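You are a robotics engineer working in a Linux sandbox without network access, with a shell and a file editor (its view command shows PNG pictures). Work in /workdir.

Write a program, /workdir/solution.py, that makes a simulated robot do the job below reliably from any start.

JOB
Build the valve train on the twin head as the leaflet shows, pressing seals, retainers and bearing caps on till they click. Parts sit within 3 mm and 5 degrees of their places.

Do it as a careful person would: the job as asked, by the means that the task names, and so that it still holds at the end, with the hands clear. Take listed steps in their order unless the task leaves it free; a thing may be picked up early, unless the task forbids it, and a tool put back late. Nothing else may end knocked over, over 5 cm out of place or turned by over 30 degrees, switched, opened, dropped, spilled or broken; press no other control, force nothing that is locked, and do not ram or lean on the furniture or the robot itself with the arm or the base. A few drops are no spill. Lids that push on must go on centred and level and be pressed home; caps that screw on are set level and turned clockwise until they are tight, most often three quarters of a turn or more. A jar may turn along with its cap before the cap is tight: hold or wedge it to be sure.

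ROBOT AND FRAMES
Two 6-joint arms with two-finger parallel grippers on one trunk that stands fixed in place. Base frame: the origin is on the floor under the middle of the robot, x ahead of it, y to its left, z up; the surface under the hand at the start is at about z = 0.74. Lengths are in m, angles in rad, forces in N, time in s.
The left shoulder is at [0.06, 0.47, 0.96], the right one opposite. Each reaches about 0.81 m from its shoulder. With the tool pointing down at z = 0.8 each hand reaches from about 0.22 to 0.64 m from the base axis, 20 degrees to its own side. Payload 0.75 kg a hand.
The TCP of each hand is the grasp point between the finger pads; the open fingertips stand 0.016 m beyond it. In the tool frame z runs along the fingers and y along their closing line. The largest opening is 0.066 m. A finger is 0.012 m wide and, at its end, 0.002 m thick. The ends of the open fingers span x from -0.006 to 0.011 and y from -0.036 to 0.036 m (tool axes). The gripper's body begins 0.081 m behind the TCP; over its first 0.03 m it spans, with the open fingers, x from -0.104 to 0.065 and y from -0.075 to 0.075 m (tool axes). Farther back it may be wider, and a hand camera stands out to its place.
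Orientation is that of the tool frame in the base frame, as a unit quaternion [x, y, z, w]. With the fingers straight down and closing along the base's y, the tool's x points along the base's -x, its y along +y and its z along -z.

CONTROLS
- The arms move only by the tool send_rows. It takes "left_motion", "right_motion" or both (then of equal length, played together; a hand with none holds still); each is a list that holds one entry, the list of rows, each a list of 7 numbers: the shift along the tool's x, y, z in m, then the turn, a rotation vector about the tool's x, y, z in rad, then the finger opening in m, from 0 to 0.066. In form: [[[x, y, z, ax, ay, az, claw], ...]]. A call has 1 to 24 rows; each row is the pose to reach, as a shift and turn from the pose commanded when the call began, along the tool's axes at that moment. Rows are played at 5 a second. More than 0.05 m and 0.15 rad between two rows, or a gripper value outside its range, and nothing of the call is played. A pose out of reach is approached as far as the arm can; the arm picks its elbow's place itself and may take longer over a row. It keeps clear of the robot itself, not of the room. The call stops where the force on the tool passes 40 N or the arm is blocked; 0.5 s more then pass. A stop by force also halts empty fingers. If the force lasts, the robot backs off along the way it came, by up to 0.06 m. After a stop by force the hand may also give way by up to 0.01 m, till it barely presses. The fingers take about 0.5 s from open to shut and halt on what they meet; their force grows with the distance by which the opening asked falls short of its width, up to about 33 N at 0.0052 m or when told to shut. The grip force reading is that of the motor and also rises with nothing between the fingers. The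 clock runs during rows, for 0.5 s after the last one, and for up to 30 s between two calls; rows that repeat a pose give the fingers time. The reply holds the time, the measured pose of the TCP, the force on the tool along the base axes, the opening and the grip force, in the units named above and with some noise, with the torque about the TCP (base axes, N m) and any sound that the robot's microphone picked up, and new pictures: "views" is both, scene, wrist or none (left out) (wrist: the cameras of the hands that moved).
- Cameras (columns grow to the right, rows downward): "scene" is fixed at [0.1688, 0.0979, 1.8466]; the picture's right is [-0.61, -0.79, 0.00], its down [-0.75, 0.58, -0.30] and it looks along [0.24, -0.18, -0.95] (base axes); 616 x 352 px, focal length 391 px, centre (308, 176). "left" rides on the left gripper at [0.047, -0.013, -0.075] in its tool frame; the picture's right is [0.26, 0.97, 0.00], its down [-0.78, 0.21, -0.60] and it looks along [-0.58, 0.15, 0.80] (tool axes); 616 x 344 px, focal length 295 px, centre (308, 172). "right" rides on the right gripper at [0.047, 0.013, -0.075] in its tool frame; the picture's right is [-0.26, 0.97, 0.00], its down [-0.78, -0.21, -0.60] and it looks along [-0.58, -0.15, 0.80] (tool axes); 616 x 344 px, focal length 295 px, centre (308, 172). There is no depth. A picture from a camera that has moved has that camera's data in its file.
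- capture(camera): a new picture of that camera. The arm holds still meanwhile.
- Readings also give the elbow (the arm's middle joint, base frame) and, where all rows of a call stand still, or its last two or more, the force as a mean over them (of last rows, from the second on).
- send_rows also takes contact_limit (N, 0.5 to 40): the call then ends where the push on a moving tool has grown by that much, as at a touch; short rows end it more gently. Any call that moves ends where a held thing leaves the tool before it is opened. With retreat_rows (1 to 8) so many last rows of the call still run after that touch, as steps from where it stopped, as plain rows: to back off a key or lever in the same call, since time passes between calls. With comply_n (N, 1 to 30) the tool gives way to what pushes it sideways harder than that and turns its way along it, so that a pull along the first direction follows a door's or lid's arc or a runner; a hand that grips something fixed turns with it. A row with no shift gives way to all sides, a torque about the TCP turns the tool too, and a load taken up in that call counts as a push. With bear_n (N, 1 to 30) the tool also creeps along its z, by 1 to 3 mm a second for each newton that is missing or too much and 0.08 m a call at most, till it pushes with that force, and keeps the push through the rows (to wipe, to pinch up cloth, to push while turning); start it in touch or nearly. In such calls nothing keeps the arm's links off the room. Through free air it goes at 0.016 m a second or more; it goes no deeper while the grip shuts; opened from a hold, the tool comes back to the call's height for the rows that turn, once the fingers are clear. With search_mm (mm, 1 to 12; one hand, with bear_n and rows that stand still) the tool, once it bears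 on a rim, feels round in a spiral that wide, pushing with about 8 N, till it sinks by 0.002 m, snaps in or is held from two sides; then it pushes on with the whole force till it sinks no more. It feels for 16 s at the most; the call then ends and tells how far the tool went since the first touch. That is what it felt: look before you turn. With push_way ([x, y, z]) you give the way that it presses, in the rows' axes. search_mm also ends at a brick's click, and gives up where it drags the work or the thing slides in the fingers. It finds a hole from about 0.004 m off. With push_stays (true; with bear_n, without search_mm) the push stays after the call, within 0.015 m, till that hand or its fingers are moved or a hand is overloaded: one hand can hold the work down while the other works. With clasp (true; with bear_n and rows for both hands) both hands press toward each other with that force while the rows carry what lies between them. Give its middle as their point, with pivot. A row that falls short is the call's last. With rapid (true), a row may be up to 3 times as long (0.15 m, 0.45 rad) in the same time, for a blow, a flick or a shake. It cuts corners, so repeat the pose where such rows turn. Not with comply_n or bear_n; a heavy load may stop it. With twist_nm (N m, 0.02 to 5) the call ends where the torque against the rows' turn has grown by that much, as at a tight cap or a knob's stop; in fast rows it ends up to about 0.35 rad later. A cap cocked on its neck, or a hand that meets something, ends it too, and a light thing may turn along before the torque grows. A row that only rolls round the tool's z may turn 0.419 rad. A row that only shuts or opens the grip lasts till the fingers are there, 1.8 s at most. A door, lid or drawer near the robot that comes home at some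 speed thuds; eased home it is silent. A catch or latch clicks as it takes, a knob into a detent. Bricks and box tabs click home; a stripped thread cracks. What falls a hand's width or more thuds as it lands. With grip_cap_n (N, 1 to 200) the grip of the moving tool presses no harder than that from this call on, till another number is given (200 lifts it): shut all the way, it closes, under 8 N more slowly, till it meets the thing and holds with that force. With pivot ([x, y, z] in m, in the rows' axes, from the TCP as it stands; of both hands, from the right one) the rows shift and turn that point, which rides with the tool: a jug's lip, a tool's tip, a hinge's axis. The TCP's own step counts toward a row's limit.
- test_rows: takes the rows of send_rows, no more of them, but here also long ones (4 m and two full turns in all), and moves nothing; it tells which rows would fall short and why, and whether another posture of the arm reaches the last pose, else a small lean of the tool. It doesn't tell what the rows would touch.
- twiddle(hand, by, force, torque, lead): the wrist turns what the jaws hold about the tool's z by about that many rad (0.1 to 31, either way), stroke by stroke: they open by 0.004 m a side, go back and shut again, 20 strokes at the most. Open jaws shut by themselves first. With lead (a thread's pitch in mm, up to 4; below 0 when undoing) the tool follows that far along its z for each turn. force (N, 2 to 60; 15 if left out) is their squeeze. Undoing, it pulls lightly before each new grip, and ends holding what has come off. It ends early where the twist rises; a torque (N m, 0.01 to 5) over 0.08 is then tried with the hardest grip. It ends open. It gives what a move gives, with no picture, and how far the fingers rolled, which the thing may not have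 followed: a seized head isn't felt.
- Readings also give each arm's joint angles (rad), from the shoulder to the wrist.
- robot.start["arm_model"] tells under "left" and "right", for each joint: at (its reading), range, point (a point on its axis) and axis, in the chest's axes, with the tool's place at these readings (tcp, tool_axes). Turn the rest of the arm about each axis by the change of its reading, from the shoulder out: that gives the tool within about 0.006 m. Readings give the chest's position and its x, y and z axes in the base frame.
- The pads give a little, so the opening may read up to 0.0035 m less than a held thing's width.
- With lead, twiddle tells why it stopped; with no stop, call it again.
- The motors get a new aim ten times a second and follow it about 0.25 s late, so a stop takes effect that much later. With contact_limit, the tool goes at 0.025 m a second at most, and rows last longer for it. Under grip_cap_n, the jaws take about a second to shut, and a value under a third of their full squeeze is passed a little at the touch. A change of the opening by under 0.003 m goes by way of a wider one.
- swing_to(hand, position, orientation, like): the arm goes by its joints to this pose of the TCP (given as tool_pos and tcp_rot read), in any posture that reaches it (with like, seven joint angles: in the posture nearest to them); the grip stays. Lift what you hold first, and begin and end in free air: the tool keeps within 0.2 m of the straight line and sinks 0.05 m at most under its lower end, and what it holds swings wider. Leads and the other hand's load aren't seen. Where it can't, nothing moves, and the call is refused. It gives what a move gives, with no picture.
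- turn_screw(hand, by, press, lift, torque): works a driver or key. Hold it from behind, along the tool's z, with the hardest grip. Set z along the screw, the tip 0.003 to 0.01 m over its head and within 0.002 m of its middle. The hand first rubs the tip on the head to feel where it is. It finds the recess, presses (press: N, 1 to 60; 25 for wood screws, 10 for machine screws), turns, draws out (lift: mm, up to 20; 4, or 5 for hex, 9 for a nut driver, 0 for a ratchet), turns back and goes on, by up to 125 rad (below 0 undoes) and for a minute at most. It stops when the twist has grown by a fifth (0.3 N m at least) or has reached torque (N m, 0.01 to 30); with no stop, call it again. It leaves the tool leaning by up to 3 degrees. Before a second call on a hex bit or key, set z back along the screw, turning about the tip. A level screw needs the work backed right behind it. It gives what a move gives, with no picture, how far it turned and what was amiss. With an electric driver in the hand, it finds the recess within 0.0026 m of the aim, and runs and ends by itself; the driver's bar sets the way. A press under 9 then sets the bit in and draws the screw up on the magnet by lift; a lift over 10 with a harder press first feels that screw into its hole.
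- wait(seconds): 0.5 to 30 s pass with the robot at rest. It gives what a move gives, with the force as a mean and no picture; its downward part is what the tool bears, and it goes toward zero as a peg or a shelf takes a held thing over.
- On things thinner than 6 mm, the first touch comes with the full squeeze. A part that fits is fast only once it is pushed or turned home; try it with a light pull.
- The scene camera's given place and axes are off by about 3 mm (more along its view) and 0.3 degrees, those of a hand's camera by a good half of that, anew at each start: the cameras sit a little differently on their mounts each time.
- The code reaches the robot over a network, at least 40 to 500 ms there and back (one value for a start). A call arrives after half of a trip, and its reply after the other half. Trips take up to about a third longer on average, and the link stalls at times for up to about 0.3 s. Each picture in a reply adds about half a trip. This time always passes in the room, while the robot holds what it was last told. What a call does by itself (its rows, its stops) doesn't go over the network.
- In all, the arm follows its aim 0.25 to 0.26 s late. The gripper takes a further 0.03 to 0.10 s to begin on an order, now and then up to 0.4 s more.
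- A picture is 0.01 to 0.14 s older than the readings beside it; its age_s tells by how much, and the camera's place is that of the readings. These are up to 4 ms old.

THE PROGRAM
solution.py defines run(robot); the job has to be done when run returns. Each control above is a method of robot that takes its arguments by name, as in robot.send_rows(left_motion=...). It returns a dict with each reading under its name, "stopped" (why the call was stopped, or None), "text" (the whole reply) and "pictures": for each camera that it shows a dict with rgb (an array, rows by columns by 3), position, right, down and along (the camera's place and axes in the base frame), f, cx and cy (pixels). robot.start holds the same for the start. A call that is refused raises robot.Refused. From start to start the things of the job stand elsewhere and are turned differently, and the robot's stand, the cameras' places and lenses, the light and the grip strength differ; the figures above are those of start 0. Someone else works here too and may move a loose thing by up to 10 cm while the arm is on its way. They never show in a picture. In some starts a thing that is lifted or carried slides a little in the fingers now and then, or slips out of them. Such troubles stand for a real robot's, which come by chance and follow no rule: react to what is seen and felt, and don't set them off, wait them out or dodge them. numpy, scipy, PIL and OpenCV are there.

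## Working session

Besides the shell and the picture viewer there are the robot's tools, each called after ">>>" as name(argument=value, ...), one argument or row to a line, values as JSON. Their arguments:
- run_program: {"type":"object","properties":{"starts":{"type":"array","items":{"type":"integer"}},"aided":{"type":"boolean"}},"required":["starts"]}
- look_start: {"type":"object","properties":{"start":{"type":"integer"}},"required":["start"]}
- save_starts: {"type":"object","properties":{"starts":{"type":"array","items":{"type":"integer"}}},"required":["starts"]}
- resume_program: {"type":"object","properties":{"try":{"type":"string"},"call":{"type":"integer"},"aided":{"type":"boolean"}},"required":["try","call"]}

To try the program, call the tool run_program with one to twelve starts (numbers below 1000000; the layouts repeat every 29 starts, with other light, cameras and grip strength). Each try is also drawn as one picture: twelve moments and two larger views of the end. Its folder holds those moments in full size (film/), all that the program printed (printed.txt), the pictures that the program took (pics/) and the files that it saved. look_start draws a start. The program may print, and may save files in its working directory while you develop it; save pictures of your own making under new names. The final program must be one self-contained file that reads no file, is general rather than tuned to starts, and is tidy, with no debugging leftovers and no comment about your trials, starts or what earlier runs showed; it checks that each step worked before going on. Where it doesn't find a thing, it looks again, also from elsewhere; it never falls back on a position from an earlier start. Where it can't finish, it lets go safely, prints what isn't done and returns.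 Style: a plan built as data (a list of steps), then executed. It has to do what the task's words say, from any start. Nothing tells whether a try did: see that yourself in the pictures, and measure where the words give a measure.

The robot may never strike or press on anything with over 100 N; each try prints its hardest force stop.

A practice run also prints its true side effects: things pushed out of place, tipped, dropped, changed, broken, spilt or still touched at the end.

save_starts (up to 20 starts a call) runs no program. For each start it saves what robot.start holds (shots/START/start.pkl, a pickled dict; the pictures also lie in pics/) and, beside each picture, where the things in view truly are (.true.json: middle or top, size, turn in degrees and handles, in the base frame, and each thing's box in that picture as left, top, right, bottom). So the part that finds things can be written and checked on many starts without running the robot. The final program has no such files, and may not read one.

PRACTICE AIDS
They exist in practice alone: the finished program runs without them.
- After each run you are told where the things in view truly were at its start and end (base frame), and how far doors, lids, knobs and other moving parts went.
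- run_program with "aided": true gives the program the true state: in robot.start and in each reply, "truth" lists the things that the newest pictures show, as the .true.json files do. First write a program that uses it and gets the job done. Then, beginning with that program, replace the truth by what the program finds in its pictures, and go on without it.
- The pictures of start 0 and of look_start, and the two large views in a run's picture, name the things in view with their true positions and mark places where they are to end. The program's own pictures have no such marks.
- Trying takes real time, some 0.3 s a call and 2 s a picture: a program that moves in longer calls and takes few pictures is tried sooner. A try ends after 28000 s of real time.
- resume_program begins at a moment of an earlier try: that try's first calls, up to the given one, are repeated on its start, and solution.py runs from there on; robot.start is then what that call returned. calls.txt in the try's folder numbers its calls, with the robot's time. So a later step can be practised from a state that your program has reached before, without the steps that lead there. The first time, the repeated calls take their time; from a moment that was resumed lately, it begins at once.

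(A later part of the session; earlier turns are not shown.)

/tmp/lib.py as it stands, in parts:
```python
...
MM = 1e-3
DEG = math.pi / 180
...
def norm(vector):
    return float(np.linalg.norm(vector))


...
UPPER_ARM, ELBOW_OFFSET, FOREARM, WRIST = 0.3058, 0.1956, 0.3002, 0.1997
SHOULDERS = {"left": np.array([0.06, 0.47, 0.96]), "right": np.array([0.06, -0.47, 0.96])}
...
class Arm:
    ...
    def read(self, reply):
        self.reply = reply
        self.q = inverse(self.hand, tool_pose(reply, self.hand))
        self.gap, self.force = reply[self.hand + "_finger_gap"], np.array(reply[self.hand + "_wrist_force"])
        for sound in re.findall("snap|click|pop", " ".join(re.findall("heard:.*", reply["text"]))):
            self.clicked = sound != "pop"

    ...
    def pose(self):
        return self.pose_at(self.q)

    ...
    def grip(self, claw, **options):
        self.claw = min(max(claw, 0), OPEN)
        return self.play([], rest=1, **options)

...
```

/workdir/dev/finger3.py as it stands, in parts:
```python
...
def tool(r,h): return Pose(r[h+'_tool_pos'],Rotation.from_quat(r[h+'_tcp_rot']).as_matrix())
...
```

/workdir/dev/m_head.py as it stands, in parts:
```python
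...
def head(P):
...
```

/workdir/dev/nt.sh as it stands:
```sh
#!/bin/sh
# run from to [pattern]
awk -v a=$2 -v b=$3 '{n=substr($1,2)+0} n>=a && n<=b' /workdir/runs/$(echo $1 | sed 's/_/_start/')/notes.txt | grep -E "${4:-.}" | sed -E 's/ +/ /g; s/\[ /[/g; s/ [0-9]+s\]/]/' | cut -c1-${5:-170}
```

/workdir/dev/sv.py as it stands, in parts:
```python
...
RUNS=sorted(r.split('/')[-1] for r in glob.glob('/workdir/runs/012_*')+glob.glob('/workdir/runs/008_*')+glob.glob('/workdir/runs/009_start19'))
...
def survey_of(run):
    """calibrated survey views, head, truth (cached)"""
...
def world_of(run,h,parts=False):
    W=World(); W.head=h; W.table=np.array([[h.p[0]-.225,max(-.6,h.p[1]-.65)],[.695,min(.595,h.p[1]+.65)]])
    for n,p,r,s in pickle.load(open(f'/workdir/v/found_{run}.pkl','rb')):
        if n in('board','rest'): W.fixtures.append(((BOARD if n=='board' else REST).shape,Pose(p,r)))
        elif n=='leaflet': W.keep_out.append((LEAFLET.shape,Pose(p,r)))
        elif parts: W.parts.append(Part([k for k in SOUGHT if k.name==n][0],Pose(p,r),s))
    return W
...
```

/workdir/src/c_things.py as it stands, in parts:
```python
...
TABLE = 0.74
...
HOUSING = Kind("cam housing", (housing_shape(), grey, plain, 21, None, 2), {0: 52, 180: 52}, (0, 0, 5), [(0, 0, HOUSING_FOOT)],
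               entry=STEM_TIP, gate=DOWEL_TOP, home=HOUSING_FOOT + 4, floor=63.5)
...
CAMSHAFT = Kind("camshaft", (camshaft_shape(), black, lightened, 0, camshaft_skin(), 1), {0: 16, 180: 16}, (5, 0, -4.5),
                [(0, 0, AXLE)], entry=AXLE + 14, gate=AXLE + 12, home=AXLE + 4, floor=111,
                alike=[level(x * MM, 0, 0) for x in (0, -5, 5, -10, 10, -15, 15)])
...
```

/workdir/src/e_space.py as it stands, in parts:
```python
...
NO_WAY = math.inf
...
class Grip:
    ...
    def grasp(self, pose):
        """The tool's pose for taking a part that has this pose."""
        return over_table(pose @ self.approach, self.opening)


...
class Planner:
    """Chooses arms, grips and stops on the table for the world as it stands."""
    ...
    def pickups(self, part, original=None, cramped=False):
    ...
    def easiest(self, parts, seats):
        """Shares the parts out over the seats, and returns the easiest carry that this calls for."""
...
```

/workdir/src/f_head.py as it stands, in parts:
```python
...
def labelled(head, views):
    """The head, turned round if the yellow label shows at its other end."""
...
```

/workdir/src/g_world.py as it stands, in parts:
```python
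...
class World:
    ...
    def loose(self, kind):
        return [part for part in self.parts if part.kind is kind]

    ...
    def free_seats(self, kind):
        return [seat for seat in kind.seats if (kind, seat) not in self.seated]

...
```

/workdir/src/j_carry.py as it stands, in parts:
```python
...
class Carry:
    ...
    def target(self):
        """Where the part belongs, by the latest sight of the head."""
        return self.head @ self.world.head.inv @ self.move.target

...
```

```bash
cd /workdir; ls runs | tail -30; ls shots | head -50; cat dev/x3.py; cat dev/mk_view.py; cat dev/ed.py; cat dev/tr.py
```

```text
013_start17
013_start2
013_start9
014_start0
015_start0
015_start2
015_start9
016_start13
016_start17
016_start21
016_start9
017_start11
017_start16
017_start17
017_start21
017_start23
017_start28
018_start11
018_start30
018_start32
018_start33
018_start34
018_start35
018_start36
018_start37
018_start39
018_start41
018_start43
018_start44
019_start35
0
1
10
11
12
13
14
15
16
17
18
19
2
20
21
22
23
24
25
26
27
28
3
4
5
6
7
8
9

import pickle,sys,time
SPY=None
U6=np.array([MM]*3+[DEG]*3)
def brief(p): return '%.2f(%.0f,%.0f,%.0f|%.0f)'%(p.score,*(p.middle-(0,0,TABLE))/MM,p.lean/DEG)
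def fmt(a):
    with np.printoptions(precision=1,suppress=True,linewidth=200): return ' '.join(str(round(float(x),2) if isinstance(x,(float,np.floating)) else x).replace('\n','') for x in a)
def note(*a):
    if SPY: print(f'[{SPY.n} {SPY.t:.0f}s]',fmt(a),file=SPY.f,flush=True)
def shape_name(s): return next(n for n,v in globals().items() if n.isupper() and (v is s or getattr(v,'shape',None) is s))
def mark(view,what,pose,blockers=()):
    if SPY:
        B=[(what.shape,pose)] if isinstance(what,Looks) else [(s,pose@p) for s,p in what]
        pk=lambda B:[(shape_name(s),p.p,p.r) for s,p in B]
        SPY.marks.append((SPY.n,view.arm.hand,view.pose.p,view.pose.r,view.mat,pk(B),pk(blockers)))
class Spy:
    """dev only: logs every call"""
    def __init__(s,robot):
        s.r=robot; s.start=robot.start; s.Refused=robot.Refused; s.n=0; s.marks=[]; s.lf=open('log.pks','wb'); s.keep('start',{},robot.start); s.f=open('notes.txt','w')
    def keep(s,name,kw,r):
        q={k:v for k,v in r.items() if k!='pictures'}; q['pictures']={c:{k:v for k,v in p.items() if k!='rgb'} for c,p in (r.get('pictures') or {}).items()}
        pickle.dump((name,kw,q),s.lf); s.lf.flush(); s.t=r.get('time',0)
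    def __getattr__(s,name):
        def call(**kw):
            try: r=getattr(s.r,name)(**kw)
            except s.Refused as e: note('  REFUSED',name,str(e)[:300]); raise
            s.n+=1; s.keep(name,kw,r)
            x=[l for l in r['text'].split('\n') if not l.startswith(('left_','right_','chest','time','taken','stops so')) and 'joints allow' not in l and l.strip()]
            if x or r.get('stopped'): note('  !',r.get('stopped'),' / '.join(x)[:300])
            return r
        return call
def spied(run):
    def wrapped(robot):
        global SPY
        SPY=Spy(robot); init=Workplace.__init__
        def keep(s,r): init(s,r); SPY.place=s
        Workplace.__init__=keep
        try: run(SPY)
        finally:
            note('cpu',time.process_time()); w=SPY.place.world
            pickle.dump(dict(marks=SPY.marks,errors=[a.errors for a in SPY.place.arms],head=w.head and (w.head.p,w.head.r),fixtures=[(shape_name(s),p.p,p.r) for s,p in w.fixtures]),open('marks.pkl','wb'))
    return wrapped
exec(open('/workdir/dev/geo.py').read())
def shape_of(n): v=globals()[n]; return getattr(v,'shape',v)
class Run:
    def __init__(s,run):
        s.name=run; s.L=replay(run); s.M=pickle.load(open(f'/workdir/runs/{run}/marks.pkl','rb')); s.head=Pose(*s.M['head'])
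        R=type('R',(),dict(start=s.L[0][2])); s.arms={h:Arm(R,h) for h in HANDS}
        for a,e in zip(s.arms.values(),s.M['errors']): a.errors=e
    def view(s,n,hand=None):
        r=s.L[n][2]; hand=hand or list(r['pictures'])[0]; a=s.arms[hand]; a.read(r); v=a.look(); v.reply=r; v.n=n; v.tool=a.pose
        for m in s.M['marks']:
            if m[0]==n: v.mat=m[4]
        return v
    def marks(s,n): return [([(shape_of(a),Pose(p,r)) for a,p,r in m[5]],[(shape_of(a),Pose(p,r)) for a,p,r in m[6]]) for m in s.M['marks'] if m[0]==n]
    def picture(s,n,sc=1,crop=None):
        v=s.view(n); im=cv2.resize((255*(v.rgb[...,::-1]/255)**.8).astype(np.uint8),None,fx=sc,fy=sc,interpolation=cv2.INTER_CUBIC); c=None
        for B,K in s.marks(n):
            im=draw(v,B,K,sc,None,(0,0,255) if len(B)==1 and B[0][0] is not HEAD else (0,255,0),im)
            if len(B)==1 and B[0][0] is not HEAD: c=v.project(B[0][1](np.mean(B[0][0].bounds,0)))
        if crop:
            c=np.clip(c if c is not None else (308,172),(crop[0]/2,crop[1]/2),(616-crop[0]/2,344-crop[1]/2)); x,y=((c-np.array(crop)/2)*sc).astype(int); im=im[y:y+int(crop[1]*sc),x:x+int(crop[0]*sc)]
        im=np.ascontiguousarray(im[::-1,::-1]); cv2.putText(im,f'{s.name[9:]}:{n}',(3,13),0,.45,(0,255,255),1); return im
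if __name__=='__main__' and 'mk_view' in sys.argv[0]:
    # out cols scale crop run:call,call ...
    cols,sc=int(sys.argv[1]),float(sys.argv[2]); crop=tuple(map(int,sys.argv[3].split('x'))) if 'x' in sys.argv[3] else None; ims=[]
    for a in sys.argv[4:]:
        run,calls=a.split(':'); R=Run(run.replace('_','_start')); ims+=[R.picture(int(n),sc,crop) for n in calls.split(',')]
    tile(ims,cols,'/workdir/v/a.png',rot=False)
def sub(f,a,b,n=1):
    f='/workdir/src/'+f+'.py'; s=open(f).read(); assert s.count(a)>=1 and (n==0 or s.count(a)==n),(f,a,s.count(a)); open(f,'w').write(s.replace(a,b))
def cut(f,a,z,b):
    """replace from a up to (not including) z"""
    f='/workdir/src/'+f+'.py'; s=open(f).read(); assert s.count(a)==1,(f,a,s.count(a)); i=s.index(a); j=s.index(z,i+1) if z else len(s); open(f,'w').write(s[:i]+b+s[j:])
exec(open('/workdir/dev/geo.py').read())
L=getlog(sys.argv[1]); a,b=int(sys.argv[2]),int(sys.argv[3]); last=None
for i in range(a,min(b+1,len(L))):
    r=L[i][2]
    if r.get('truth') and r['pictures']:
        T=[t for t in r['truth'] if sys.argv[4] in t['name']]
        print(i,round(r['time']),*['%s(%.0f,%.0f,%.0f|%.0f)'%(t['name'][-2:] if len(sys.argv)<6 else t['name'],*(np.array(t['centre'])-(0,0,.74))*1e3,t.get('tilt',0) or 0) for t in T])
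```

```bash
cd /workdir; export OMP_NUM_THREADS=1; cat > dev/t_bur.py <<'E'
exec(open('/workdir/dev/sv.py').read())
def burden(arm,tool):
    sh=SHOULDERS[arm.hand]
    return 0.62*norm((tool.p-WRIST*tool.r[:,2]-sh)[:2])+0.38*norm((tool.p-sh)[:2])
for run in sorted(RUNS,key=lambda r:int(r.split('start')[1])):
    V,h,T,A=survey_of(run); W=world_of(run,labelled(h,V),True); out=run[9:]+' head(%.0f,%.0f,%.0f)'%(*W.head.p[:2]/MM,W.head.yaw/DEG)
    for kind in (HOUSING,CAMSHAFT):
        for part in W.loose(kind):
            P=Planner(A,W); pk=P.pickups(part)
            out+=' | %s(%.0f,%.0f,%.0f y%.0f)'%(kind.name[-4:],*(part.middle-(0,0,TABLE))/MM,part.pose.yaw/DEG)
            if pk:
                b=[burden(m.arm,m.grip.grasp(m.source)) for m in pk]; i=int(np.argmin(b))
                out+=' min %.3f %s%.0f'%(b[i],pk[i].arm.hand[0],pk[i].grip.tilt/DEG)
                m=P.easiest([part],W.free_seats(kind))
                if m.cost<NO_WAY: out+=' now %s%s%.0f src %.3f dst %.3f'%('' if m.seat else '>',m.arm.hand[0],m.grip.tilt/DEG,burden(m.arm,m.grip.grasp(m.source)),burden(m.arm,m.target@m.grip.tool))
    print(out)
E
time python dev/t_bur.py
```

```text
0 head(474,-46,-90) | sing(340,-331,24 y89) min 0.292 r32 now r13 src 0.327 dst 0.574 | haft(446,-358,31 y-102) min 0.376 r40 now r13 src 0.392 dst 0.571
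1 head(432,-56,-91) | sing(276,-362,24 y83) min 0.246 r4 now r4 src 0.246 dst 0.552 | haft(393,-395,32 y-75) min 0.341 r4 now r4 src 0.342 dst 0.548
3 head(474,-45,-90) | sing(333,-308,23 y92) min 0.294 r32 now r13 src 0.306 dst 0.574 | haft(440,-374,32 y-68) min 0.390 r-12 now r13 src 0.397 dst 0.571
4 head(430,-89,-89) | sing(285,-427,24 y91) min 0.226 r20 now r4 src 0.228 dst 0.527 | haft(572,-277,18 y93) min 0.530 r48 now r4 src 0.547 dst 0.523
6 head(421,-2,-91) | sing(284,-337,25 y112) min 0.262 r4 now r13 src 0.267 dst 0.570 | haft(524,-87,16 y85) min 0.537 r48 now >r-12 src 0.575 dst 0.542
9 head(471,-102,-91) | sing(334,-348,23 y104) min 0.296 r20 now r4 src 0.300 dst 0.547 | haft(481,-386,31 y-107) min 0.402 r40 now r4 src 0.429 dst 0.544
11 head(473,-49,-90) | sing(339,-311,24 y110) min 0.319 r20 now r4 src 0.321 dst 0.585 | haft(565,-425,18 y73) min 0.483 r48 now r13 src 0.513 dst 0.567
13 head(473,-2,-90) | sing(327,-268,23 y79) min 0.330 r4 now r20 src 0.368 dst 0.593 | haft(471,-283,30 y-116) min 0.394 r40 now r20 src 0.421 dst 0.589
17 head(419,-1,-90) | sing(300,-283,24 y89) min 0.305 r4 now r13 src 0.320 dst 0.570 | haft(590,-406,26 y111) min 0.524 r40 now r13 src 0.531 dst 0.566
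18 head(425,53,-90) | sing(301,-266,25 y106) min 0.298 r32 now r20 src 0.302 dst 0.603 | haft(541,-186,16 y-77) min 0.543 r40 now r26 src 0.547 dst 0.589
19 head(425,-99,-90) | sing(333,-443,23 y87) min 0.274 r20 now r4 src 0.275 dst 0.516 | haft(437,-446,31 y-79) min 0.376 r-12 now r4 src 0.379 dst 0.512
19 head(424,-98,-90) | sing(333,-441,23 y87) min 0.274 r20 now r4 src 0.276 dst 0.517 | haft(437,-444,31 y-79) min 0.376 r-12 now r4 src 0.379 dst 0.513
20 head(416,4,-90) | sing(251,-328,23 y99) min 0.219 r32 now >r32 src 0.219 dst 0.485 | haft(398,-271,32 y-65) min 0.391 r-12 now r13 src 0.391 dst 0.567
21 head(372,-49,-90) | sing(250,-292,25 y86) | haft(388,-376,34 y-103) min 0.316 r40 now r4 src 0.339 dst 0.516
22 head(424,-99,-90) | sing(290,-410,23 y78) min 0.239 r4 now r4 src 0.239 dst 0.515 | haft(340,-256,20 y179) min 0.297 r40 now r4 src 0.352 dst 0.512
23 head(477,-55,-90) | sing(345,-401,23 y99) min 0.294 r4 now r13 src 0.297 dst 0.569 | haft(533,-383,30 y103) min 0.481 r4 now r13 src 0.481 dst 0.566
28 head(473,-48,-89) | sing(322,-299,23 y83) min 0.276 r32 now r13 src 0.296 dst 0.572 | haft(438,-386,31 y-85) min 0.385 r-12 now r13 src 0.386 dst 0.569
real	0m6.893s
user	0m6.626s
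sys	0m0.108s
```

```bash
cd /workdir; dev/nt.sh 018_43 400 900 '==|spot|mouth|shut|ASTRAY|MISHAP|at |!|confirm|stock' 170 | grep -A70 -m1 '== camshaft' | head -90
```

```text
[433] == camshaft right cost 1.69 tilt 13.0 0.53(572,-271,17|2) to [0. 0. 123.7]
[436] spot 0.53(572,-271,17|2) -> 0.21(530,-268,17|6)
[436] ASTRAY it is not where it was seen
[437] spot 0.53(572,-271,17|2) -> 0.66(573,-270,17|1)
[437] == camshaft right cost 5.85 tilt 13.0 0.66(573,-270,17|1) to [0. 0. 123.7]
[438] spot 0.66(573,-270,17|1) -> 0.22(529,-269,16|6)
[438] ASTRAY it is not where it was seen
[439] spot 0.66(573,-270,17|1) -> 0.71(573,-271,17|0)
[439] == camshaft right cost 1.02 tilt 4.0 0.71(573,-271,17|0) to [56.1 -31.1 76. ]
[440] spot 0.71(573,-271,17|0) -> 0.66(573,-270,15|2)
[441] mouth 0.48 149.45 0.51 [1.3 0.7 0.3 0. 0.5 -0.1]
[443] at [-0.9 -0.9 0.4] [-9.9 -2.6 1.5]
[444] shut 20.1 [-2.1 -0.9 0.3]
[447] ASTRAY the fingers did not close on it
[448] spot 0.66(574,-269,15|2) -> 0.65(563,-267,18|1)
[448] == camshaft right cost 4.13 tilt 20.0 0.65(563,-267,18|1) to [0. 0. 123.7]
[449] spot 0.65(563,-267,18|1) -> 0.56(562,-267,18|2)
[450] mouth 0.62 120.96 0.47 [-4.6 2. 1.7 -0.3 -2.9 -0.4]
[452] at [0.7 -0.1 0.6] [2.3 0.7 2.5]
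[453] shut 23.6 [0.9 0.2 1.1]
[456] ASTRAY the fingers did not close on it
[457] spot 0.56(557,-265,19|1) -> 0.40(533,-265,18|5)
[459] spot 0.56(557,-265,19|1) -> 0.63(560,-265,19|3)
[461] spot 0.56(557,-265,19|1) -> 0.66(574,-268,18|1)
[461] == camshaft right cost 2.65 tilt -25.0 0.66(574,-268,18|1) to [50.7 -21.9 76. ]
[462] spot 0.66(574,-268,18|1) -> 0.54(615,-272,19|2)
[462] == camshaft right cost 1.18 tilt 4.0 0.54(615,-272,19|2) to [56.1 -29.6 76. ]
[464] spot 0.54(615,-272,19|2) -> 0.31(605,-271,17|1)
[464] ASTRAY it is not where it was seen
[465] spot 0.54(615,-272,19|2) -> 0.52(519,-263,17|1)
[466] spot 0.54(615,-272,19|2) -> 0.49(518,-262,16|4)
[467] spot 0.54(615,-272,19|2) -> 0.66(574,-266,21|3)
[467] == camshaft right cost 2.55 tilt -25.0 0.66(574,-266,21|3) to [50.7 -21.9 76. ]
[469] spot 0.66(574,-266,21|3) -> 0.49(616,-271,17|2)
[469] == camshaft right cost 1.54 tilt -12.0 0.49(616,-271,17|2) to [56.9 -29.6 76. ]
[470] spot 0.49(616,-271,17|2) -> 0.52(615,-271,19|0)
[471] mouth 0.5 137.98 0.46 [0.2 0.4 0.5 0.3 3.1 0.6]
[473] at [-1. -0.7 0. ] [-9.7 -3.1 2.9]
[474] shut 15.5 [-1.4 -0.9 -0.2]
[475] ! stopped in row 5 (right hand): the force on the tool passed its limit at 40 N (the readings are from after the stop); the commanded pose is now the measured one s
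[482] == camshaft right cost 0.45 tilt 13.0 0.52(565,-300,20|0) to [0. 0. 123.7]
[483] spot 0.52(565,-300,20|0) -> 0.69(596,-271,16|5)
[483] == camshaft right cost 0.47 tilt 13.0 0.69(596,-271,16|5) to [0. 0. 123.7]
[484] spot 0.69(596,-271,16|5) -> 0.67(595,-272,16|4)
[485] mouth 0.5 107.11 0.5 [2.6 2.5 -2.2 1.1 -1.1 0.3]
[487] at [1.1 -0.5 1.6] [1.8 0.4 2.5]
[488] shut 15.5 [1.2 -0. 2.4]
[489] ! stopped in row 6 (right hand): the arm was blocked; the commanded pose is now the measured one stopped in row 6 (right hand): the arm was blocked; the commanded p
[491] ! stopped in row 10 (right hand): the force on the tool passed its limit at 40 N (the readings are from after the stop); the commanded pose is now the measured one 
[494] ! stopped in row 6 (right hand): the force on the tool passed its limit at 40 N (the readings are from after the stop); the commanded pose is now the measured one s
[497] ! stopped in row 5 (right hand): the force on the tool passed its limit at 40 N (the readings are from after the stop); the commanded pose is now the measured one s
[500] MISHAP the arm was stopped on its way
[500] == camshaft right cost 0.44 tilt 13.0 0.67(565,-237,20|0) to [0. 0. 123.7]
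[502] spot 0.67(565,-237,20|0) -> 0.61(560,-243,16|4)
[503] mouth 0.61 124.12 0.51 [-0.1 0.8 0.4 0.9 -0.7 0.1]
[505] at [-0.3 -0.2 0.2] [2.2 0.5 2.7]
[506] shut 15.5 [-0.1 -0.2 0.5]
[522] confirm 0.64 137.54 0.32 [[1.3 -0.5 4.8] [-1. -0.3 -1.2]]
[525] confirm 0.58 125.84 0.2 [[-1.5 -0.2 1.1] [1. -0.2 -0.6]]
[525] == bearing cap right cost 0.49 tilt 4.0 0.55(282,-148,10|0) to [98.2 0. 123.7]
[527] spot 0.55(282,-148,10|0) -> 0.85(282,-147,10|1)
[528] mouth 0.79 179.66 0.7 [-0.5 0.4 -0.3 0.1 0. -0. ]
[530] at [-0.4 -0.9 0.2] [0.9 1.9 2.8]
[531] shut 51.2 [0.7 -0.4 1.2]
[541] ! None heard: snap
[544] == bearing cap left cost 5.12 tilt 26.0 0.51(554,14,9|1) to [-98.2 0. 123.7]
[546] spot 0.51(554,14,9|1) -> 0.01(553,19,9|0)
[546] ASTRAY it is not where it was seen
[547] spot 0.51(554,14,9|1) -> 0.73(508,105,10|1)
[547] == bearing cap left cost 1.81 tilt -12.0 0.73(508,105,10|1) to [29.5 0. 74. ]
[548] spot 0.73(508,105,10|1) -> 0.68(507,105,10|3)
```

```bash
cd /workdir; export OMP_NUM_THREADS=1; python dev/tr.py 018_start43 430 506 camshaft x | head -40; python dev/mk_view.py 3 0.9 0 018_43:436,437,440,441,457,462,465,466,471
```

```text
433 762 camshaft(575,-268,16|11)
436 774 camshaft(575,-268,16|11)
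437 780 camshaft(575,-268,16|11)
438 786 camshaft(575,-268,16|11)
439 791 camshaft(575,-268,16|11)
440 798 camshaft(575,-268,16|11)
441 802 camshaft(575,-268,16|11)
448 815 camshaft(576,-266,16|11)
449 821 camshaft(576,-266,16|11)
450 824 camshaft(576,-266,16|11)
457 837 camshaft(577,-266,16|11)
459 846 camshaft(577,-266,16|11)
461 856 camshaft(577,-266,16|11)
462 864 camshaft(577,-266,16|11)
464 874 camshaft(577,-266,16|11)
465 880 camshaft(577,-266,16|11)
466 887 camshaft(577,-266,16|11)
467 895 camshaft(577,-266,16|11)
469 910 camshaft(577,-266,16|11)
470 914 camshaft(577,-266,16|11)
471 918 camshaft(577,-266,16|11)
477 930 camshaft(592,-270,54|26)
483 939 camshaft(601,-270,16|11)
484 942 camshaft(601,-270,16|11)
485 946 camshaft(601,-270,16|11)
491 957 camshaft(481,-75,85|15)
494 962 camshaft(548,-182,92|17)
497 966 camshaft(569,-237,82|18)
502 973 camshaft(565,-241,17|16)
503 977 camshaft(565,-241,17|16)
```

View /workdir/v/a.png

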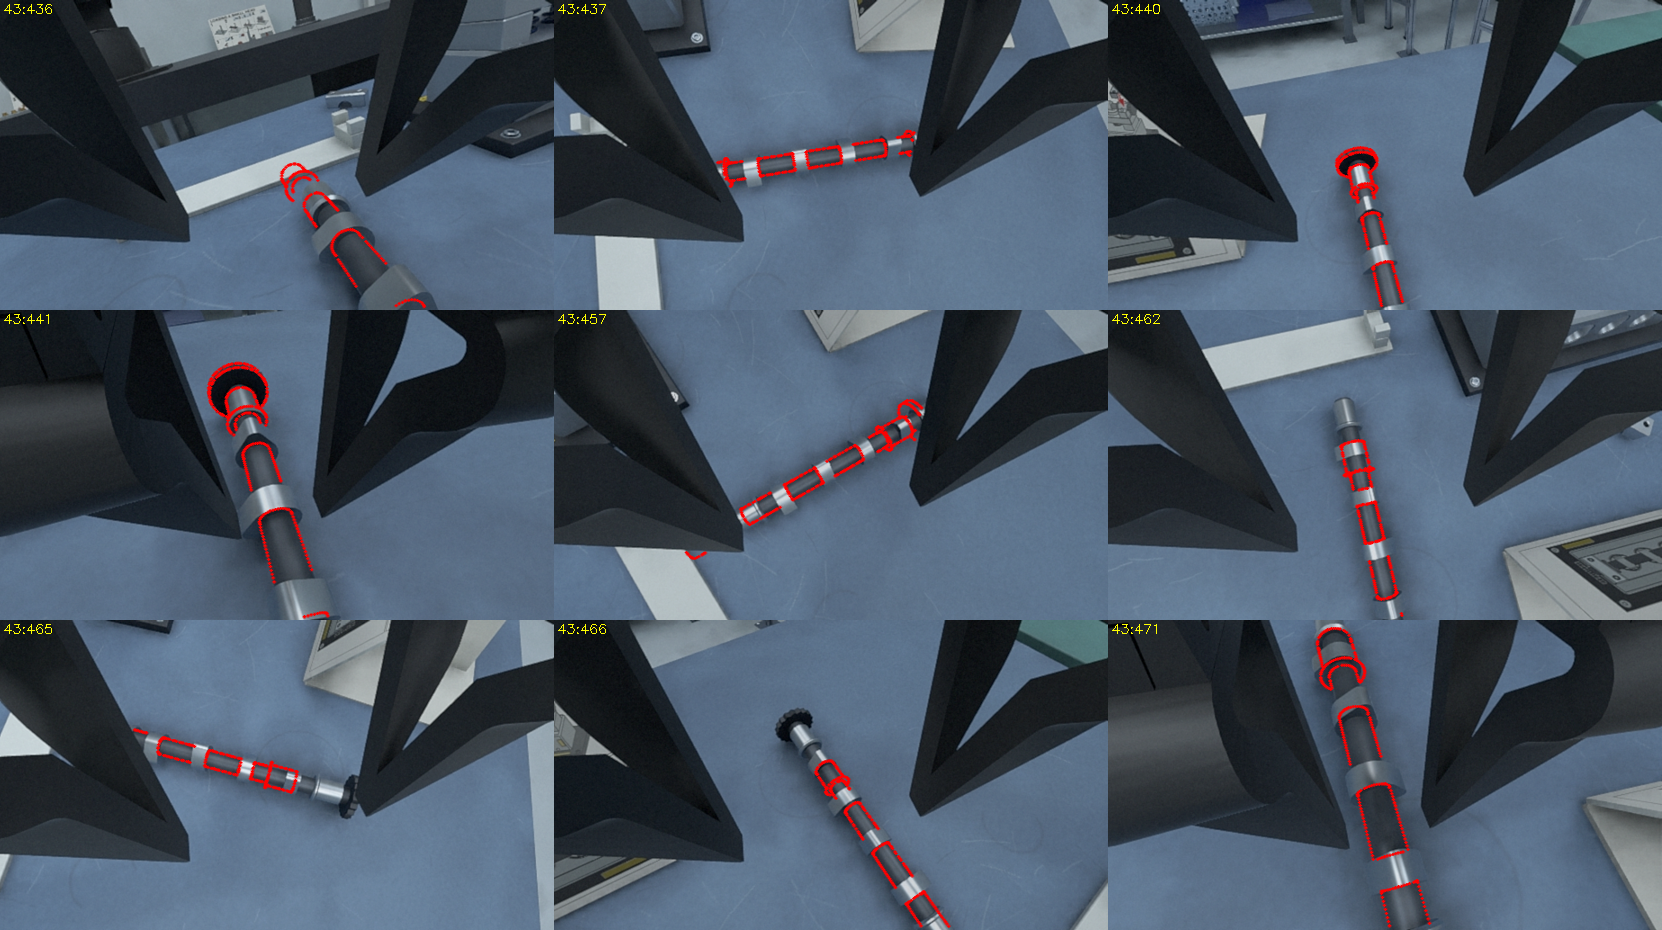

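```bash
cd /workdir; cat src/b_edges.py; cat dev/geo.py | head -70
```

```text
# ---------------------------------------------------------------- wire models

class Shape:
    """Sample points along a thing's edges, and the solids that hide them. Given in mm."""

    def __init__(self, spacing=2.0):
        self.spacing = spacing
        self.points, self.tangents = np.zeros((0, 3)), np.zeros((0, 3))
        self.boxes, self.rods, self.bores, self.flanks = [], [], [], np.zeros((0, 7))

    def _add(self, points, tangents):
        self.points = np.vstack([self.points, points * MM])
        self.tangents = np.vstack([self.tangents, unit(tangents)])

    def _along(self, a, b):
        n = max(2, int(round(norm(b - a) / self.spacing)))
        return a + np.outer((np.arange(n) + 0.5) / n, b - a)

    def line(self, a, b):
        a, b = np.array(a, float), np.array(b, float)
        points = self._along(a, b)
        self._add(points, np.tile(b - a, (len(points), 1)))

    def rectangle(self, x0, x1, y0, y1, z):
        corners = [(x0, y0, z), (x1, y0, z), (x1, y1, z), (x0, y1, z)]
        for i in range(4):
            self.line(corners[i - 1], corners[i])

    def ring(self, centre, radius, axes=(EX, EY), arc=(0, 360)):
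        n = max(10, int(round(radius * (arc[1] - arc[0]) * DEG / self.spacing * 1.3)))
        a = (arc[0] + (np.arange(n) + 0.5) / n * (arc[1] - arc[0]))[:, None] * DEG
        u, v = axes
        self._add(np.array(centre) + radius * (np.cos(a) * u + np.sin(a) * v), np.cos(a) * v - np.sin(a) * u)

    def box(self, x0, x1, y0, y1, z0, z1, edges=""):
        """A solid block; edges names those that show: t(op), b(ottom), u(pright)."""
        self.boxes.append(np.sort([[x0, y0, z0], [x1, y1, z1]], axis=0) * MM)
        if "t" in edges:
            self.rectangle(x0, x1, y0, y1, z1)
        if "b" in edges:
            self.rectangle(x0, x1, y0, y1, z0)
        if "u" in edges:
            for x in (x0, x1):
                for y in (y0, y1):
                    self.line((x, y, z0), (x, y, z1))

    def rod(self, a, b, radius, edges="s"):
        """A solid cylinder; edges names those that show: s(ides), its ends a and b."""
        a, b = np.array(a, float), np.array(b, float)
        axis = unit(b - a)
        self.rods.append(np.r_[a * MM, axis, norm(b - a) * MM, radius * MM])
        u = unit(np.cross(EY, axis))
        for name, end in (("a", a), ("b", b)):
            if name in edges:
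                self.ring(end, radius, (u, np.cross(axis, u)))
        if "s" in edges:
            self.flanks = np.vstack([self.flanks, *(np.r_[point * MM, axis, radius * MM] for point in self._along(a, b))])

    def bore(self, x, radius, z0, z1):
        """An upright hole that can be seen through."""
        self.bores.append(np.array([x, radius, z0, z1]) * MM)
        self.ring((x, 0, z1), radius)

    def outline(self, eye):
        """Edge points and their directions as seen from eye, in the shape's own frame."""
        across = eye - self.flanks[:, :3]
        across -= self.flanks[:, 3:6] * (across * self.flanks[:, 3:6]).sum(1, keepdims=True)
        seen = np.linalg.norm(across, axis=1) > 1.5 * self.flanks[:, 6]
        across, (spine, axis, radius) = across[seen], np.split(self.flanks[seen], (3, 6), 1)
        sine = radius / np.linalg.norm(across, axis=1, keepdims=True)
        toward, aside = unit(across) * radius * sine, np.cross(axis, unit(across)) * radius * np.sqrt(1 - sine ** 2)
        return np.vstack([self.points, spine + toward + aside, spine + toward - aside]), np.vstack([self.tangents, axis, axis])

    def front(self, points, eye, grow=0.0):
        """How far along the way from each point to the eye (own frame) the last solid ends; -1 where none is met."""
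        way = eye - points
        inverse = 1 / np.where(abs(way) < 1e-9, 1e-9, way)
        spans = [(np.zeros((1, len(points))), np.full((1, len(points)), -1.0))]
        if self.boxes:
            boxes = np.array(self.boxes)
            t0 = (boxes[:, None, 0] - grow - points) * inverse
            t1 = (boxes[:, None, 1] + grow - points) * inverse
            spans.append((np.minimum(t0, t1).max(2), np.maximum(t0, t1).min(2)))
        if self.rods:
            rods = np.array(self.rods)
            axis, length, radius = rods[:, 3:6], rods[:, 6:7], rods[:, 7:8] + grow
            offset = points - rods[:, None, :3]
            h, dh = np.einsum("kni,ki->kn", offset, axis), axis @ way.T
            dh = np.where(abs(dh) < 1e-9, 1e-9, dh)
            a = (way ** 2).sum(1) - dh ** 2 + 1e-12
            b = np.einsum("kni,ni->kn", offset, way) - h * dh
            root = np.sqrt(np.maximum(b * b - a * ((offset ** 2).sum(2) - h * h - radius ** 2), 0))
            t0, t1 = (-grow - h) / dh, (length + grow - h) / dh
            spans.append((np.maximum((-b - root) / a, np.minimum(t0, t1)), np.minimum((root - b) / a, np.maximum(t0, t1))))
        enter, leave = (np.vstack(ends) for ends in zip(*spans))
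        last = np.where(np.maximum(enter, 0) < np.minimum(leave, 1), leave, -1).max(0)
        for x, radius, *mouths in self.bores:
            passes = np.array([points + way * np.clip((z - points[:, 2:]) * inverse[:, 2:], 0, 1) for z in mouths])
            last[(np.hypot(passes[..., 0] - x, passes[..., 1]) < radius - grow).all(0)] = -1
        return last

    def distance(self, points):
        """How far each point (own frame) lies outside the solids."""
        nearest = np.full(len(points), np.inf)
        for low, high in self.boxes:
            nearest = np.minimum(nearest, outside(np.maximum(low - points, points - high)))
        for rod in self.rods:
            offset = points - rod[:3]
            h = offset @ rod[3:6]
            aside = np.sqrt(np.maximum((offset ** 2).sum(1) - h * h, 0))
            nearest = np.minimum(nearest, outside(np.c_[aside - rod[7], np.maximum(-h, h - rod[6])]))
        return nearest

    @cached_property
    def bounds(self):
        corners = [corner for box in self.boxes for corner in box]
        for rod in self.rods:
            width = rod[7] * np.sqrt(np.maximum(1 - rod[3:6] ** 2, 0))
            corners += [end + side * width for end in (rod[:3], rod[:3] + rod[6] * rod[3:6]) for side in (1, -1)]
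        return np.min(corners, 0), np.max(corners, 0)


def outside(excess):
    return np.sqrt((np.maximum(excess, 0) ** 2).sum(1)) + np.minimum(excess.max(1), 0)


def hidden(points, eye, bodies, grow=0.0):
    """Which points lie behind or in one of the bodies (shape, pose)."""
    result = np.zeros(len(points), bool)
    for shape, pose in bodies:
        back = pose.inv
        result |= shape.front(back(points), back(eye), grow) >= 0
    return result


# ---------------------------------------------------------------- pictures

MAT_COLOUR = np.array([100.0, 130.0, 165.0])


def ramp(value, zero, one):
    return np.clip((value - zero) / (one - zero), 0, 1)


def contrast(tone, a, b):
    return (tone[..., a] - tone[..., b]) / (tone[..., a] + tone[..., b] + 20)


# Paints: each turns a picture in nominal light, with so many pixels to the metre, into one that brings something out.

def plain(tone, scale):
    return tone


def lightened(tone, scale):
    return 23 * np.sqrt(tone)


def rubber_edges(tone, scale):
    light = lightened(tone, scale)
    return np.dstack([2.2 * (light[..., 1] - light[..., 2]), 0.8 * light[..., 1]])


def bare_mat(tone, scale):
    return ramp(abs(contrast(tone, 2, 0) - 0.23) + abs(contrast(tone, 2, 1) - 0.11), 0.08, 0.05)


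def rubber(tone, scale):
    return ramp(contrast(tone, 1, 2), -0.06, 0.03) * ramp(contrast(tone, 1, 0), 0.06, 0.14)


def closed_up(image, width):
    size = int(np.clip(width, 3, 35)) | 1
    return cv2.morphologyEx(image, cv2.MORPH_CLOSE, cv2.getStructuringElement(cv2.MORPH_ELLIPSE, (size, size)))


def coil(tone, scale):
    """The blue of springs, closed up between the coils."""
    return closed_up(ramp(contrast(tone, 2, 1), 0.14, 0.25), 11 * MM * scale)


def wire_edges(tone, scale):
    """The blue of springs, against mat, white and black alike."""
    return 7 * np.clip(tone @ np.float32([0.55, -1, 0.455]), 0, 18)


def coil_edges(tone, scale):
    return closed_up(cv2.GaussianBlur(wire_edges(tone, scale), (0, 0), 0.6), 9 * MM * scale)


def black(tone, scale):
    return ramp(tone[..., 2], 140, 105) * ramp(contrast(tone, 2, 0), 0.23, 0.18) * ramp(contrast(tone, 1, 2), 0.03, 0)


def grey(tone, scale):
    return ramp(contrast(tone, 2, 0), 0.2, 0.14)


def metal(tone, scale):
    return grey(tone, scale) * ramp(tone[..., 1], 75, 105)


def white(tone, scale):
    return grey(tone, scale) * ramp(tone[..., 1], 140, 180)


def brass(tone, scale):
    return ramp(contrast(tone, 0, 2), 0.08, 0.2) * (tone[..., 0] > 0.9 * tone[..., 1])


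class View:
    """A picture with its camera's pose (x right, y down, z along)."""

    def __init__(self, picture):
        self.rgb = np.asarray(picture["rgb"], np.uint8)
        self.f = float(picture["f"])
        self.centre = np.array([picture["cx"] - 0.5, picture["cy"] - 0.5])
        u, _, v = np.linalg.svd(np.array([picture["right"], picture["down"], picture["along"]], float).T)
        self.pose = Pose(picture["position"], u @ v)
        self.covered = np.zeros(self.rgb.shape[:2], np.uint8)
        self.mat = MAT_COLOUR

    def project(self, points):
        local = (np.asarray(points) - self.pose.p) @ self.pose.r
        depth = np.maximum(local[..., 2:], 1e-3)
        return local[..., :2] / depth * self.f + self.centre

    def scale(self, point):
        """Pixels to the metre at a point."""
        return self.f / max((point - self.pose.p) @ self.pose.r[:, 2], 0.02)

    def ray(self, pixels):
        flat = (np.asarray(pixels, float) - self.centre) / self.f
        return np.concatenate([flat, np.ones(flat.shape[:-1] + (1,))], -1) @ self.pose.r.T

    def at_height(self, pixels, z):
        rays = self.ray(pixels)
        return self.pose.p + rays * (z - self.pose.p[2]) / np.minimum(rays[..., 2:], -1e-3)

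    def open_at(self, pixels, margin=2):
        """Which pixels lie in the picture and are not behind a finger."""
        h, w = self.covered.shape
        u, v = np.moveaxis(np.rint(np.clip(pixels, -1, 1e4)).astype(int), -1, 0)
        inside = (u >= margin) & (v >= margin) & (u < w - margin) & (v < h - margin)
        return inside & (self.covered[np.clip(v, 0, h - 1), np.clip(u, 0, w - 1)] == 0)

    def shows(self, points, margin=2):
        return self.open_at(self.project(points), margin)

    def painted(self, paint, scale, low=(0, 0), high=(None, None)):
        tone = self.rgb[low[1]:high[1], low[0]:high[0]] * (MAT_COLOUR / self.mat).astype(np.float32)
        return paint(cv2.GaussianBlur(tone, (0, 0), 0.7), scale)

    def sample(self, pixels, paint, scale):
        """The painted picture at the pixels (rows, ..., 2)."""
        flat, size, margin = pixels.reshape(-1, 2), np.array(self.rgb.shape[1::-1]), 4 + 8 * MM * scale
        low = np.clip(flat.min(0) - margin, 0, size - 2).astype(int)
        image = self.painted(paint, scale, low, np.clip(flat.max(0) + margin, low + 2, size).astype(int))
        places = (pixels - low).astype(np.float32).reshape(len(pixels), -1, 2)
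        found = cv2.remap(image, places, None, cv2.INTER_LINEAR, borderMode=cv2.BORDER_REPLICATE)
        return found.reshape(pixels.shape[:-1] + image.shape[2:])

    def balance(self, usual):
        """Takes the mat's colour as the measure of the light; the usual one where little mat shows."""
        pixels = self.rgb[::4, ::4][self.covered[::4, ::4] == 0] + 1.0
        red, green, blue = pixels.T
        matlike = (blue > 1.35 * red) & (blue < 2.2 * red) & (blue > 1.1 * green) & (blue < 1.5 * green) & (green > 60)
        self.mat = np.median(pixels[matlike], 0) if matlike.sum() > 500 else usual


def edge_profiles(view, pixels, normals, reach, paint, scale):
    """How strong an edge lies across each normal, at whole pixels from -reach to reach."""
    spots = pixels[:, None] + np.arange(-reach - 1, reach + 2)[:, None] * normals[:, None]
    lanes = spots[:, :, None] + np.array([-1, 0, 1])[:, None] * (normals[:, ::-1] * (1, -1))[:, None, None]
    values = view.sample(lanes, paint, scale).reshape(lanes.shape[:3] + (-1,))
    ahead, aside = values[:, 2:] - values[:, :-2], values[:, :, 2] - values[:, :, 0]
    across = np.sqrt(((3 * ahead[:, :, 0] + 10 * ahead[:, :, 1] + 3 * ahead[:, :, 2]) ** 2).mean(2)) / 32
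    along = np.sqrt(((3 * aside[:, :-2] + 10 * aside[:, 1:-1] + 3 * aside[:, 2:]) ** 2).mean(2)) / 32
    return across, (along < 0.55 * across + 0.5) & view.open_at(spots[:, 1:-1], 1)


def find_edges(view, pixels, normals, reach, paint, scale, keep=3):
    """The few strongest edges along each normal: their offsets (px) and strengths (0 to 1)."""
    strength, valid = edge_profiles(view, pixels, normals, reach + 1, paint, scale)
    before, here, after = strength[:, :-2], strength[:, 1:-1], strength[:, 2:]
    peaks = np.where((here >= before) & (here > after) & valid[:, 1:-1] & (here > 2.5), here, 0)
    offsets = np.arange(-reach, reach + 1) + 0.5 * (after - before) / np.maximum(2 * here - before - after, 1e-3)
    best = np.argsort(-peaks, 1)[:, :keep]
    peaks = np.take_along_axis(peaks, best, 1)
    weights = np.minimum(peaks / 12, 1) * np.sqrt(peaks / (peaks[:, :1] + 1e-6))
    return np.where(peaks > 0, np.take_along_axis(offsets, best, 1), 99), weights


def visible_edges(view, bodies, blockers=()):
    """The edge points of the bodies (shape, pose) that the view shows, with their normals in it."""
    eye = view.pose.p
    points, tangents = [], []
    for shape, pose in bodies:
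        p, t = shape.outline(pose.inv(eye))
        points.append(pose(p))
        tangents.append(t @ pose.r.T)
    points, tangents = np.vstack(points), np.vstack(tangents)
    keep = view.shows(points, 3)
    points, tangents = points[keep], tangents[keep]
    for group, grow in ((bodies, -0.35 * MM), (blockers, 1.2 * MM)):
        keep = ~hidden(points, eye, group, grow)
        points, tangents = points[keep], tangents[keep]
    pixels = view.project(points)
    ahead = view.project(points + 0.1 * MM * tangents) - pixels
    normals = unit(ahead)[:, ::-1] * (1, -1)
    heading = np.rint(np.arctan2(normals[:, 1], normals[:, 0]) * 4 / math.pi) % 4
    cells = np.floor(pixels / 2.5) @ (4, 4000) + heading
    keep = np.unique(cells, return_index=True)[1]
    return points[keep], pixels[keep], normals[keep]


def edge_jacobian(view, points, normals, pivot):
    """Pixels along each normal for a shift of the points and a turn about the pivot."""
    local = (points - view.pose.p) @ view.pose.r
    slope = np.c_[normals, -(normals * local[:, :2]).sum(1) / local[:, 2]] * (view.f / local[:, 2:])
    slope = slope @ view.pose.r.T
    return np.c_[slope, np.cross(points - pivot, slope)]


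def spread(shift, tilt, spin=None, height=None):
    """The weight matrix of a guess that is good to so many mm and degrees."""
    sigma = np.r_[np.array([shift, shift, shift if height is None else height]) * MM,
                  np.array([tilt, tilt, tilt if spin is None else spin]) * DEG]
    return np.diag(sigma ** -2.0)


class Fit:
    """Where a thing's edges fit best, and how sure that is. share: the part of them that was found, count: how many
    points that is, evenness: the geometric mean of the shares on all its sides."""

    def __init__(self, pose, hits=(), sides=np.zeros(0, int), weight=np.zeros((6, 6))):
        self.pose, self.weight = pose, weight
        self.count = float(np.sum(hits))
        self.share = self.count / max(len(hits), 1)
        shares = (np.bincount(sides, hits, 8) + 0.4 * self.share) / (np.bincount(sides, minlength=8) + 1)
        self.evenness = float(np.prod(shares) ** (1 / 8))


def fit_edges(view, shapes, guess, prior, reaches, blockers=(), paint=plain):
    """Moves a rigid group of shapes (shape, pose in the group) till its edges lie on the view's edges."""
    pose = guess
    for reach in reaches:
        points, pixels, normals = visible_edges(view, [(shape, pose @ within) for shape, within in shapes], blockers)
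        if len(points) < 6:
            return Fit(pose)
        offsets, strengths = find_edges(view, pixels, normals, reach, paint, view.scale(pose.p))
        rows = edge_jacobian(view, points, normals, pose.p)
        drift, step = pose.step_from(guess), np.zeros(6)
        for scale in np.geomspace(0.7 * reach, max(0.5, 0.15 * reach), 6):
            miss = offsets - (rows @ step)[:, None]
            votes = strengths * np.exp(-0.5 * (miss / scale) ** 2)
            votes /= (votes.sum(1, keepdims=True) + 0.15) * max(scale, 0.8) ** 2
            weight = rows.T @ (rows * votes.sum(1)[:, None])
            step += np.linalg.solve(weight + prior, rows.T @ (votes * miss).sum(1) - prior @ (drift + step))
        pose = pose.nudged(step)
    hits = (np.minimum(2 * strengths, 1) * np.exp(-0.5 * ((offsets - (rows @ step)[:, None]) / 0.8) ** 2)).max(1)
    sides = np.floor(np.arctan2(*(pixels - view.project(pose.p)).T) * 4 / math.pi).astype(int) % 8
    return Fit(pose, hits, sides, weight)
import sys,glob,pickle,json
src=''.join(open(f).read() for f in sorted(glob.glob('/workdir/src/*.py'))); exec(src)
sys.path.insert(0,'/workdir/dev'); import kin
np.set_printoptions(precision=2,suppress=True,linewidth=180)
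def darkmask(v):
    g=cv2.GaussianBlur(v.rgb.max(2),(0,0),1.5); return g
def draw(v,bodies,blockers=(),s=3,box=None,col=(0,0,255),im=None):
    if im is None: im=cv2.resize((255*(v.rgb[...,::-1]/255)**.8).astype(np.uint8),None,fx=s,fy=s,interpolation=cv2.INTER_CUBIC)
    p,u,n=visible_edges(v,bodies,blockers)
    for a in u: cv2.circle(im,tuple(np.rint(((a+.5)*s-.5)*4).astype(int)),4,col,-1,cv2.LINE_AA,2)
    if box=='auto':
        lo=np.maximum(u.min(0)-8,0).astype(int)*s; hi=(u.max(0)+8).astype(int)*s; im=im[lo[1]:hi[1],lo[0]:hi[0]]
    return im
def tile(ims,cols,fn,rot=True):
    H=max(i.shape[0] for i in ims);W=max(i.shape[1] for i in ims)
    ims=[cv2.copyMakeBorder(np.ascontiguousarray(i[::-1,::-1]) if rot else i,0,H-i.shape[0],0,W-i.shape[1],0) for i in ims]
    while len(ims)%cols: ims.append(ims[0]*0)
    cv2.imwrite(fn,np.vstack([np.hstack(ims[i:i+cols]) for i in range(0,len(ims),cols)]))

def load(run,tags=None):
    """[(tag,hand,view,reply)] with calibrated mounts and finger masks"""
    L=pickle.load(open(f'/workdir/runs/{run}/log.pkl','rb')); M={h:find_mount(L[0][1],h) for h in HANDS}; out=[]
    for e in L:
        t,r=e[:2]
        for h in HANDS:
            if h in r.get('pictures',{}) and h+'_tool_pos' in r and (tags is None or t in tags):
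                v=View(r['pictures'][h]); v.mount=M[h]; v.tool=tool_pose(r,h); v.pose=v.told=v.tool@M[h]; cover_fingers(v,M[h],r[h+'_finger_gap']); v.hand=h; v.reply=r; v.tag=t; out.append(v)
    return out
def refine(make,P,free,obs,reaches=(4,3,2,2),prior=3.0,paint=plain,pp=(.02,.1)):
    """make(P)->[(shape,pose)]; obs=[[view,pose]] ; refines P[free] and the poses"""
    P=dict(P); P0=dict(P)
    def pts(P,v,pose):
        o=[s.outline((pose@p).inv(v.pose.p)) for s,p in make(P)]
        return np.vstack([(pose@p)(a[0]) for a,(s,p) in zip(o,make(P))])
    for reach in reaches:
        B=make(P); Bd=[make({**P,k:P[k]+1e-4}) for k in free]; J=[];O=[];W=[]; n=len(free)
        for i,(v,pose) in enumerate(obs):
            get=lambda B:np.vstack([(pose@p)(s.outline((pose@p).inv(v.pose.p))[0]) for s,p in B])
            allp=get(B); p,u,nr=visible_edges(v,[(s,pose@q) for s,q in B])
            from scipy.spatial import cKDTree
            idx=cKDTree(allp).query(p)[1]; j=edge_jacobian(v,p,nr,pose.p); row=np.zeros((len(p),n+6*len(obs))); row[:,n+6*i:n+6*i+6]=j
            for k,b in enumerate(Bd):
                q=get(b)
                if len(q)==len(allp): row[:,k]=((q[idx]-p)/1e-4*j[:,:3]).sum(1)
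            o,w=find_edges(v,u,nr,reach,paint,v.scale(pose.p)); J.append(row);O.append(o);W.append(w)
        J,O,W=map(np.vstack,(J,O,W)); pr=np.diag([prior**-2]*n+([pp[0]**-2]*3+[pp[1]**-2]*3)*len(obs)); x=np.zeros(J.shape[1]); d=np.r_[[P[k]-P0[k] for k in free],np.zeros(6*len(obs))]
        for sc in np.geomspace(.7*reach,.5,6):
            m=O-(J@x)[:,None]; w=W*np.exp(-.5*(m/sc)**2); w/=(w.sum(1,keepdims=True)+.15)*max(sc,.8)**2
            H=J.T@(J*w.sum(1)[:,None]); x+=np.linalg.solve(H+pr,J.T@(w*m).sum(1)-pr@(x+d))
        for k,a in zip(free,x): P[k]+=a
        for i,o in enumerate(obs): o[1]=o[1].nudged(x[n+6*i:n+6*i+6])
    sd=np.sqrt(np.diag(np.linalg.inv(H+pr)))
    print(' '.join(f'{k}={P[k]:.2f}({s:.2f})' for k,s in zip(free,sd)),'hit',(abs(m).min(1)<.7).mean().round(2))
    return P
def pnp(v,P,uv):
    K=np.array([[v.f,0,v.centre[0]],[0,v.f,v.centre[1]],[0,0,1]]); uv=np.array([615,343])-np.array(uv,float)
    ok,r,t=cv2.solvePnP(np.array(P,float)*MM,uv,K,None,flags=cv2.SOLVEPNP_SQPNP); return v.pose@Pose(t.ravel(),turn(r))
def truth(r,name): return [t for t in r['truth'] if name in t['name']]
exec(open('/workdir/dev/x3.py').read())
def getlog(run):
    import os
    fn=f'/workdir/runs/{run}/log.pk'
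    if os.path.exists(fn+'l'): return pickle.load(open(fn+'l','rb'))
    L=[]; f=open(fn+'s','rb')
    try:
        while 1: L.append(pickle.load(f))
    except (EOFError,pickle.UnpicklingError): return L
def replay(run):
    """replies of a Spy log with their pictures"""
    L=getlog(run)
```

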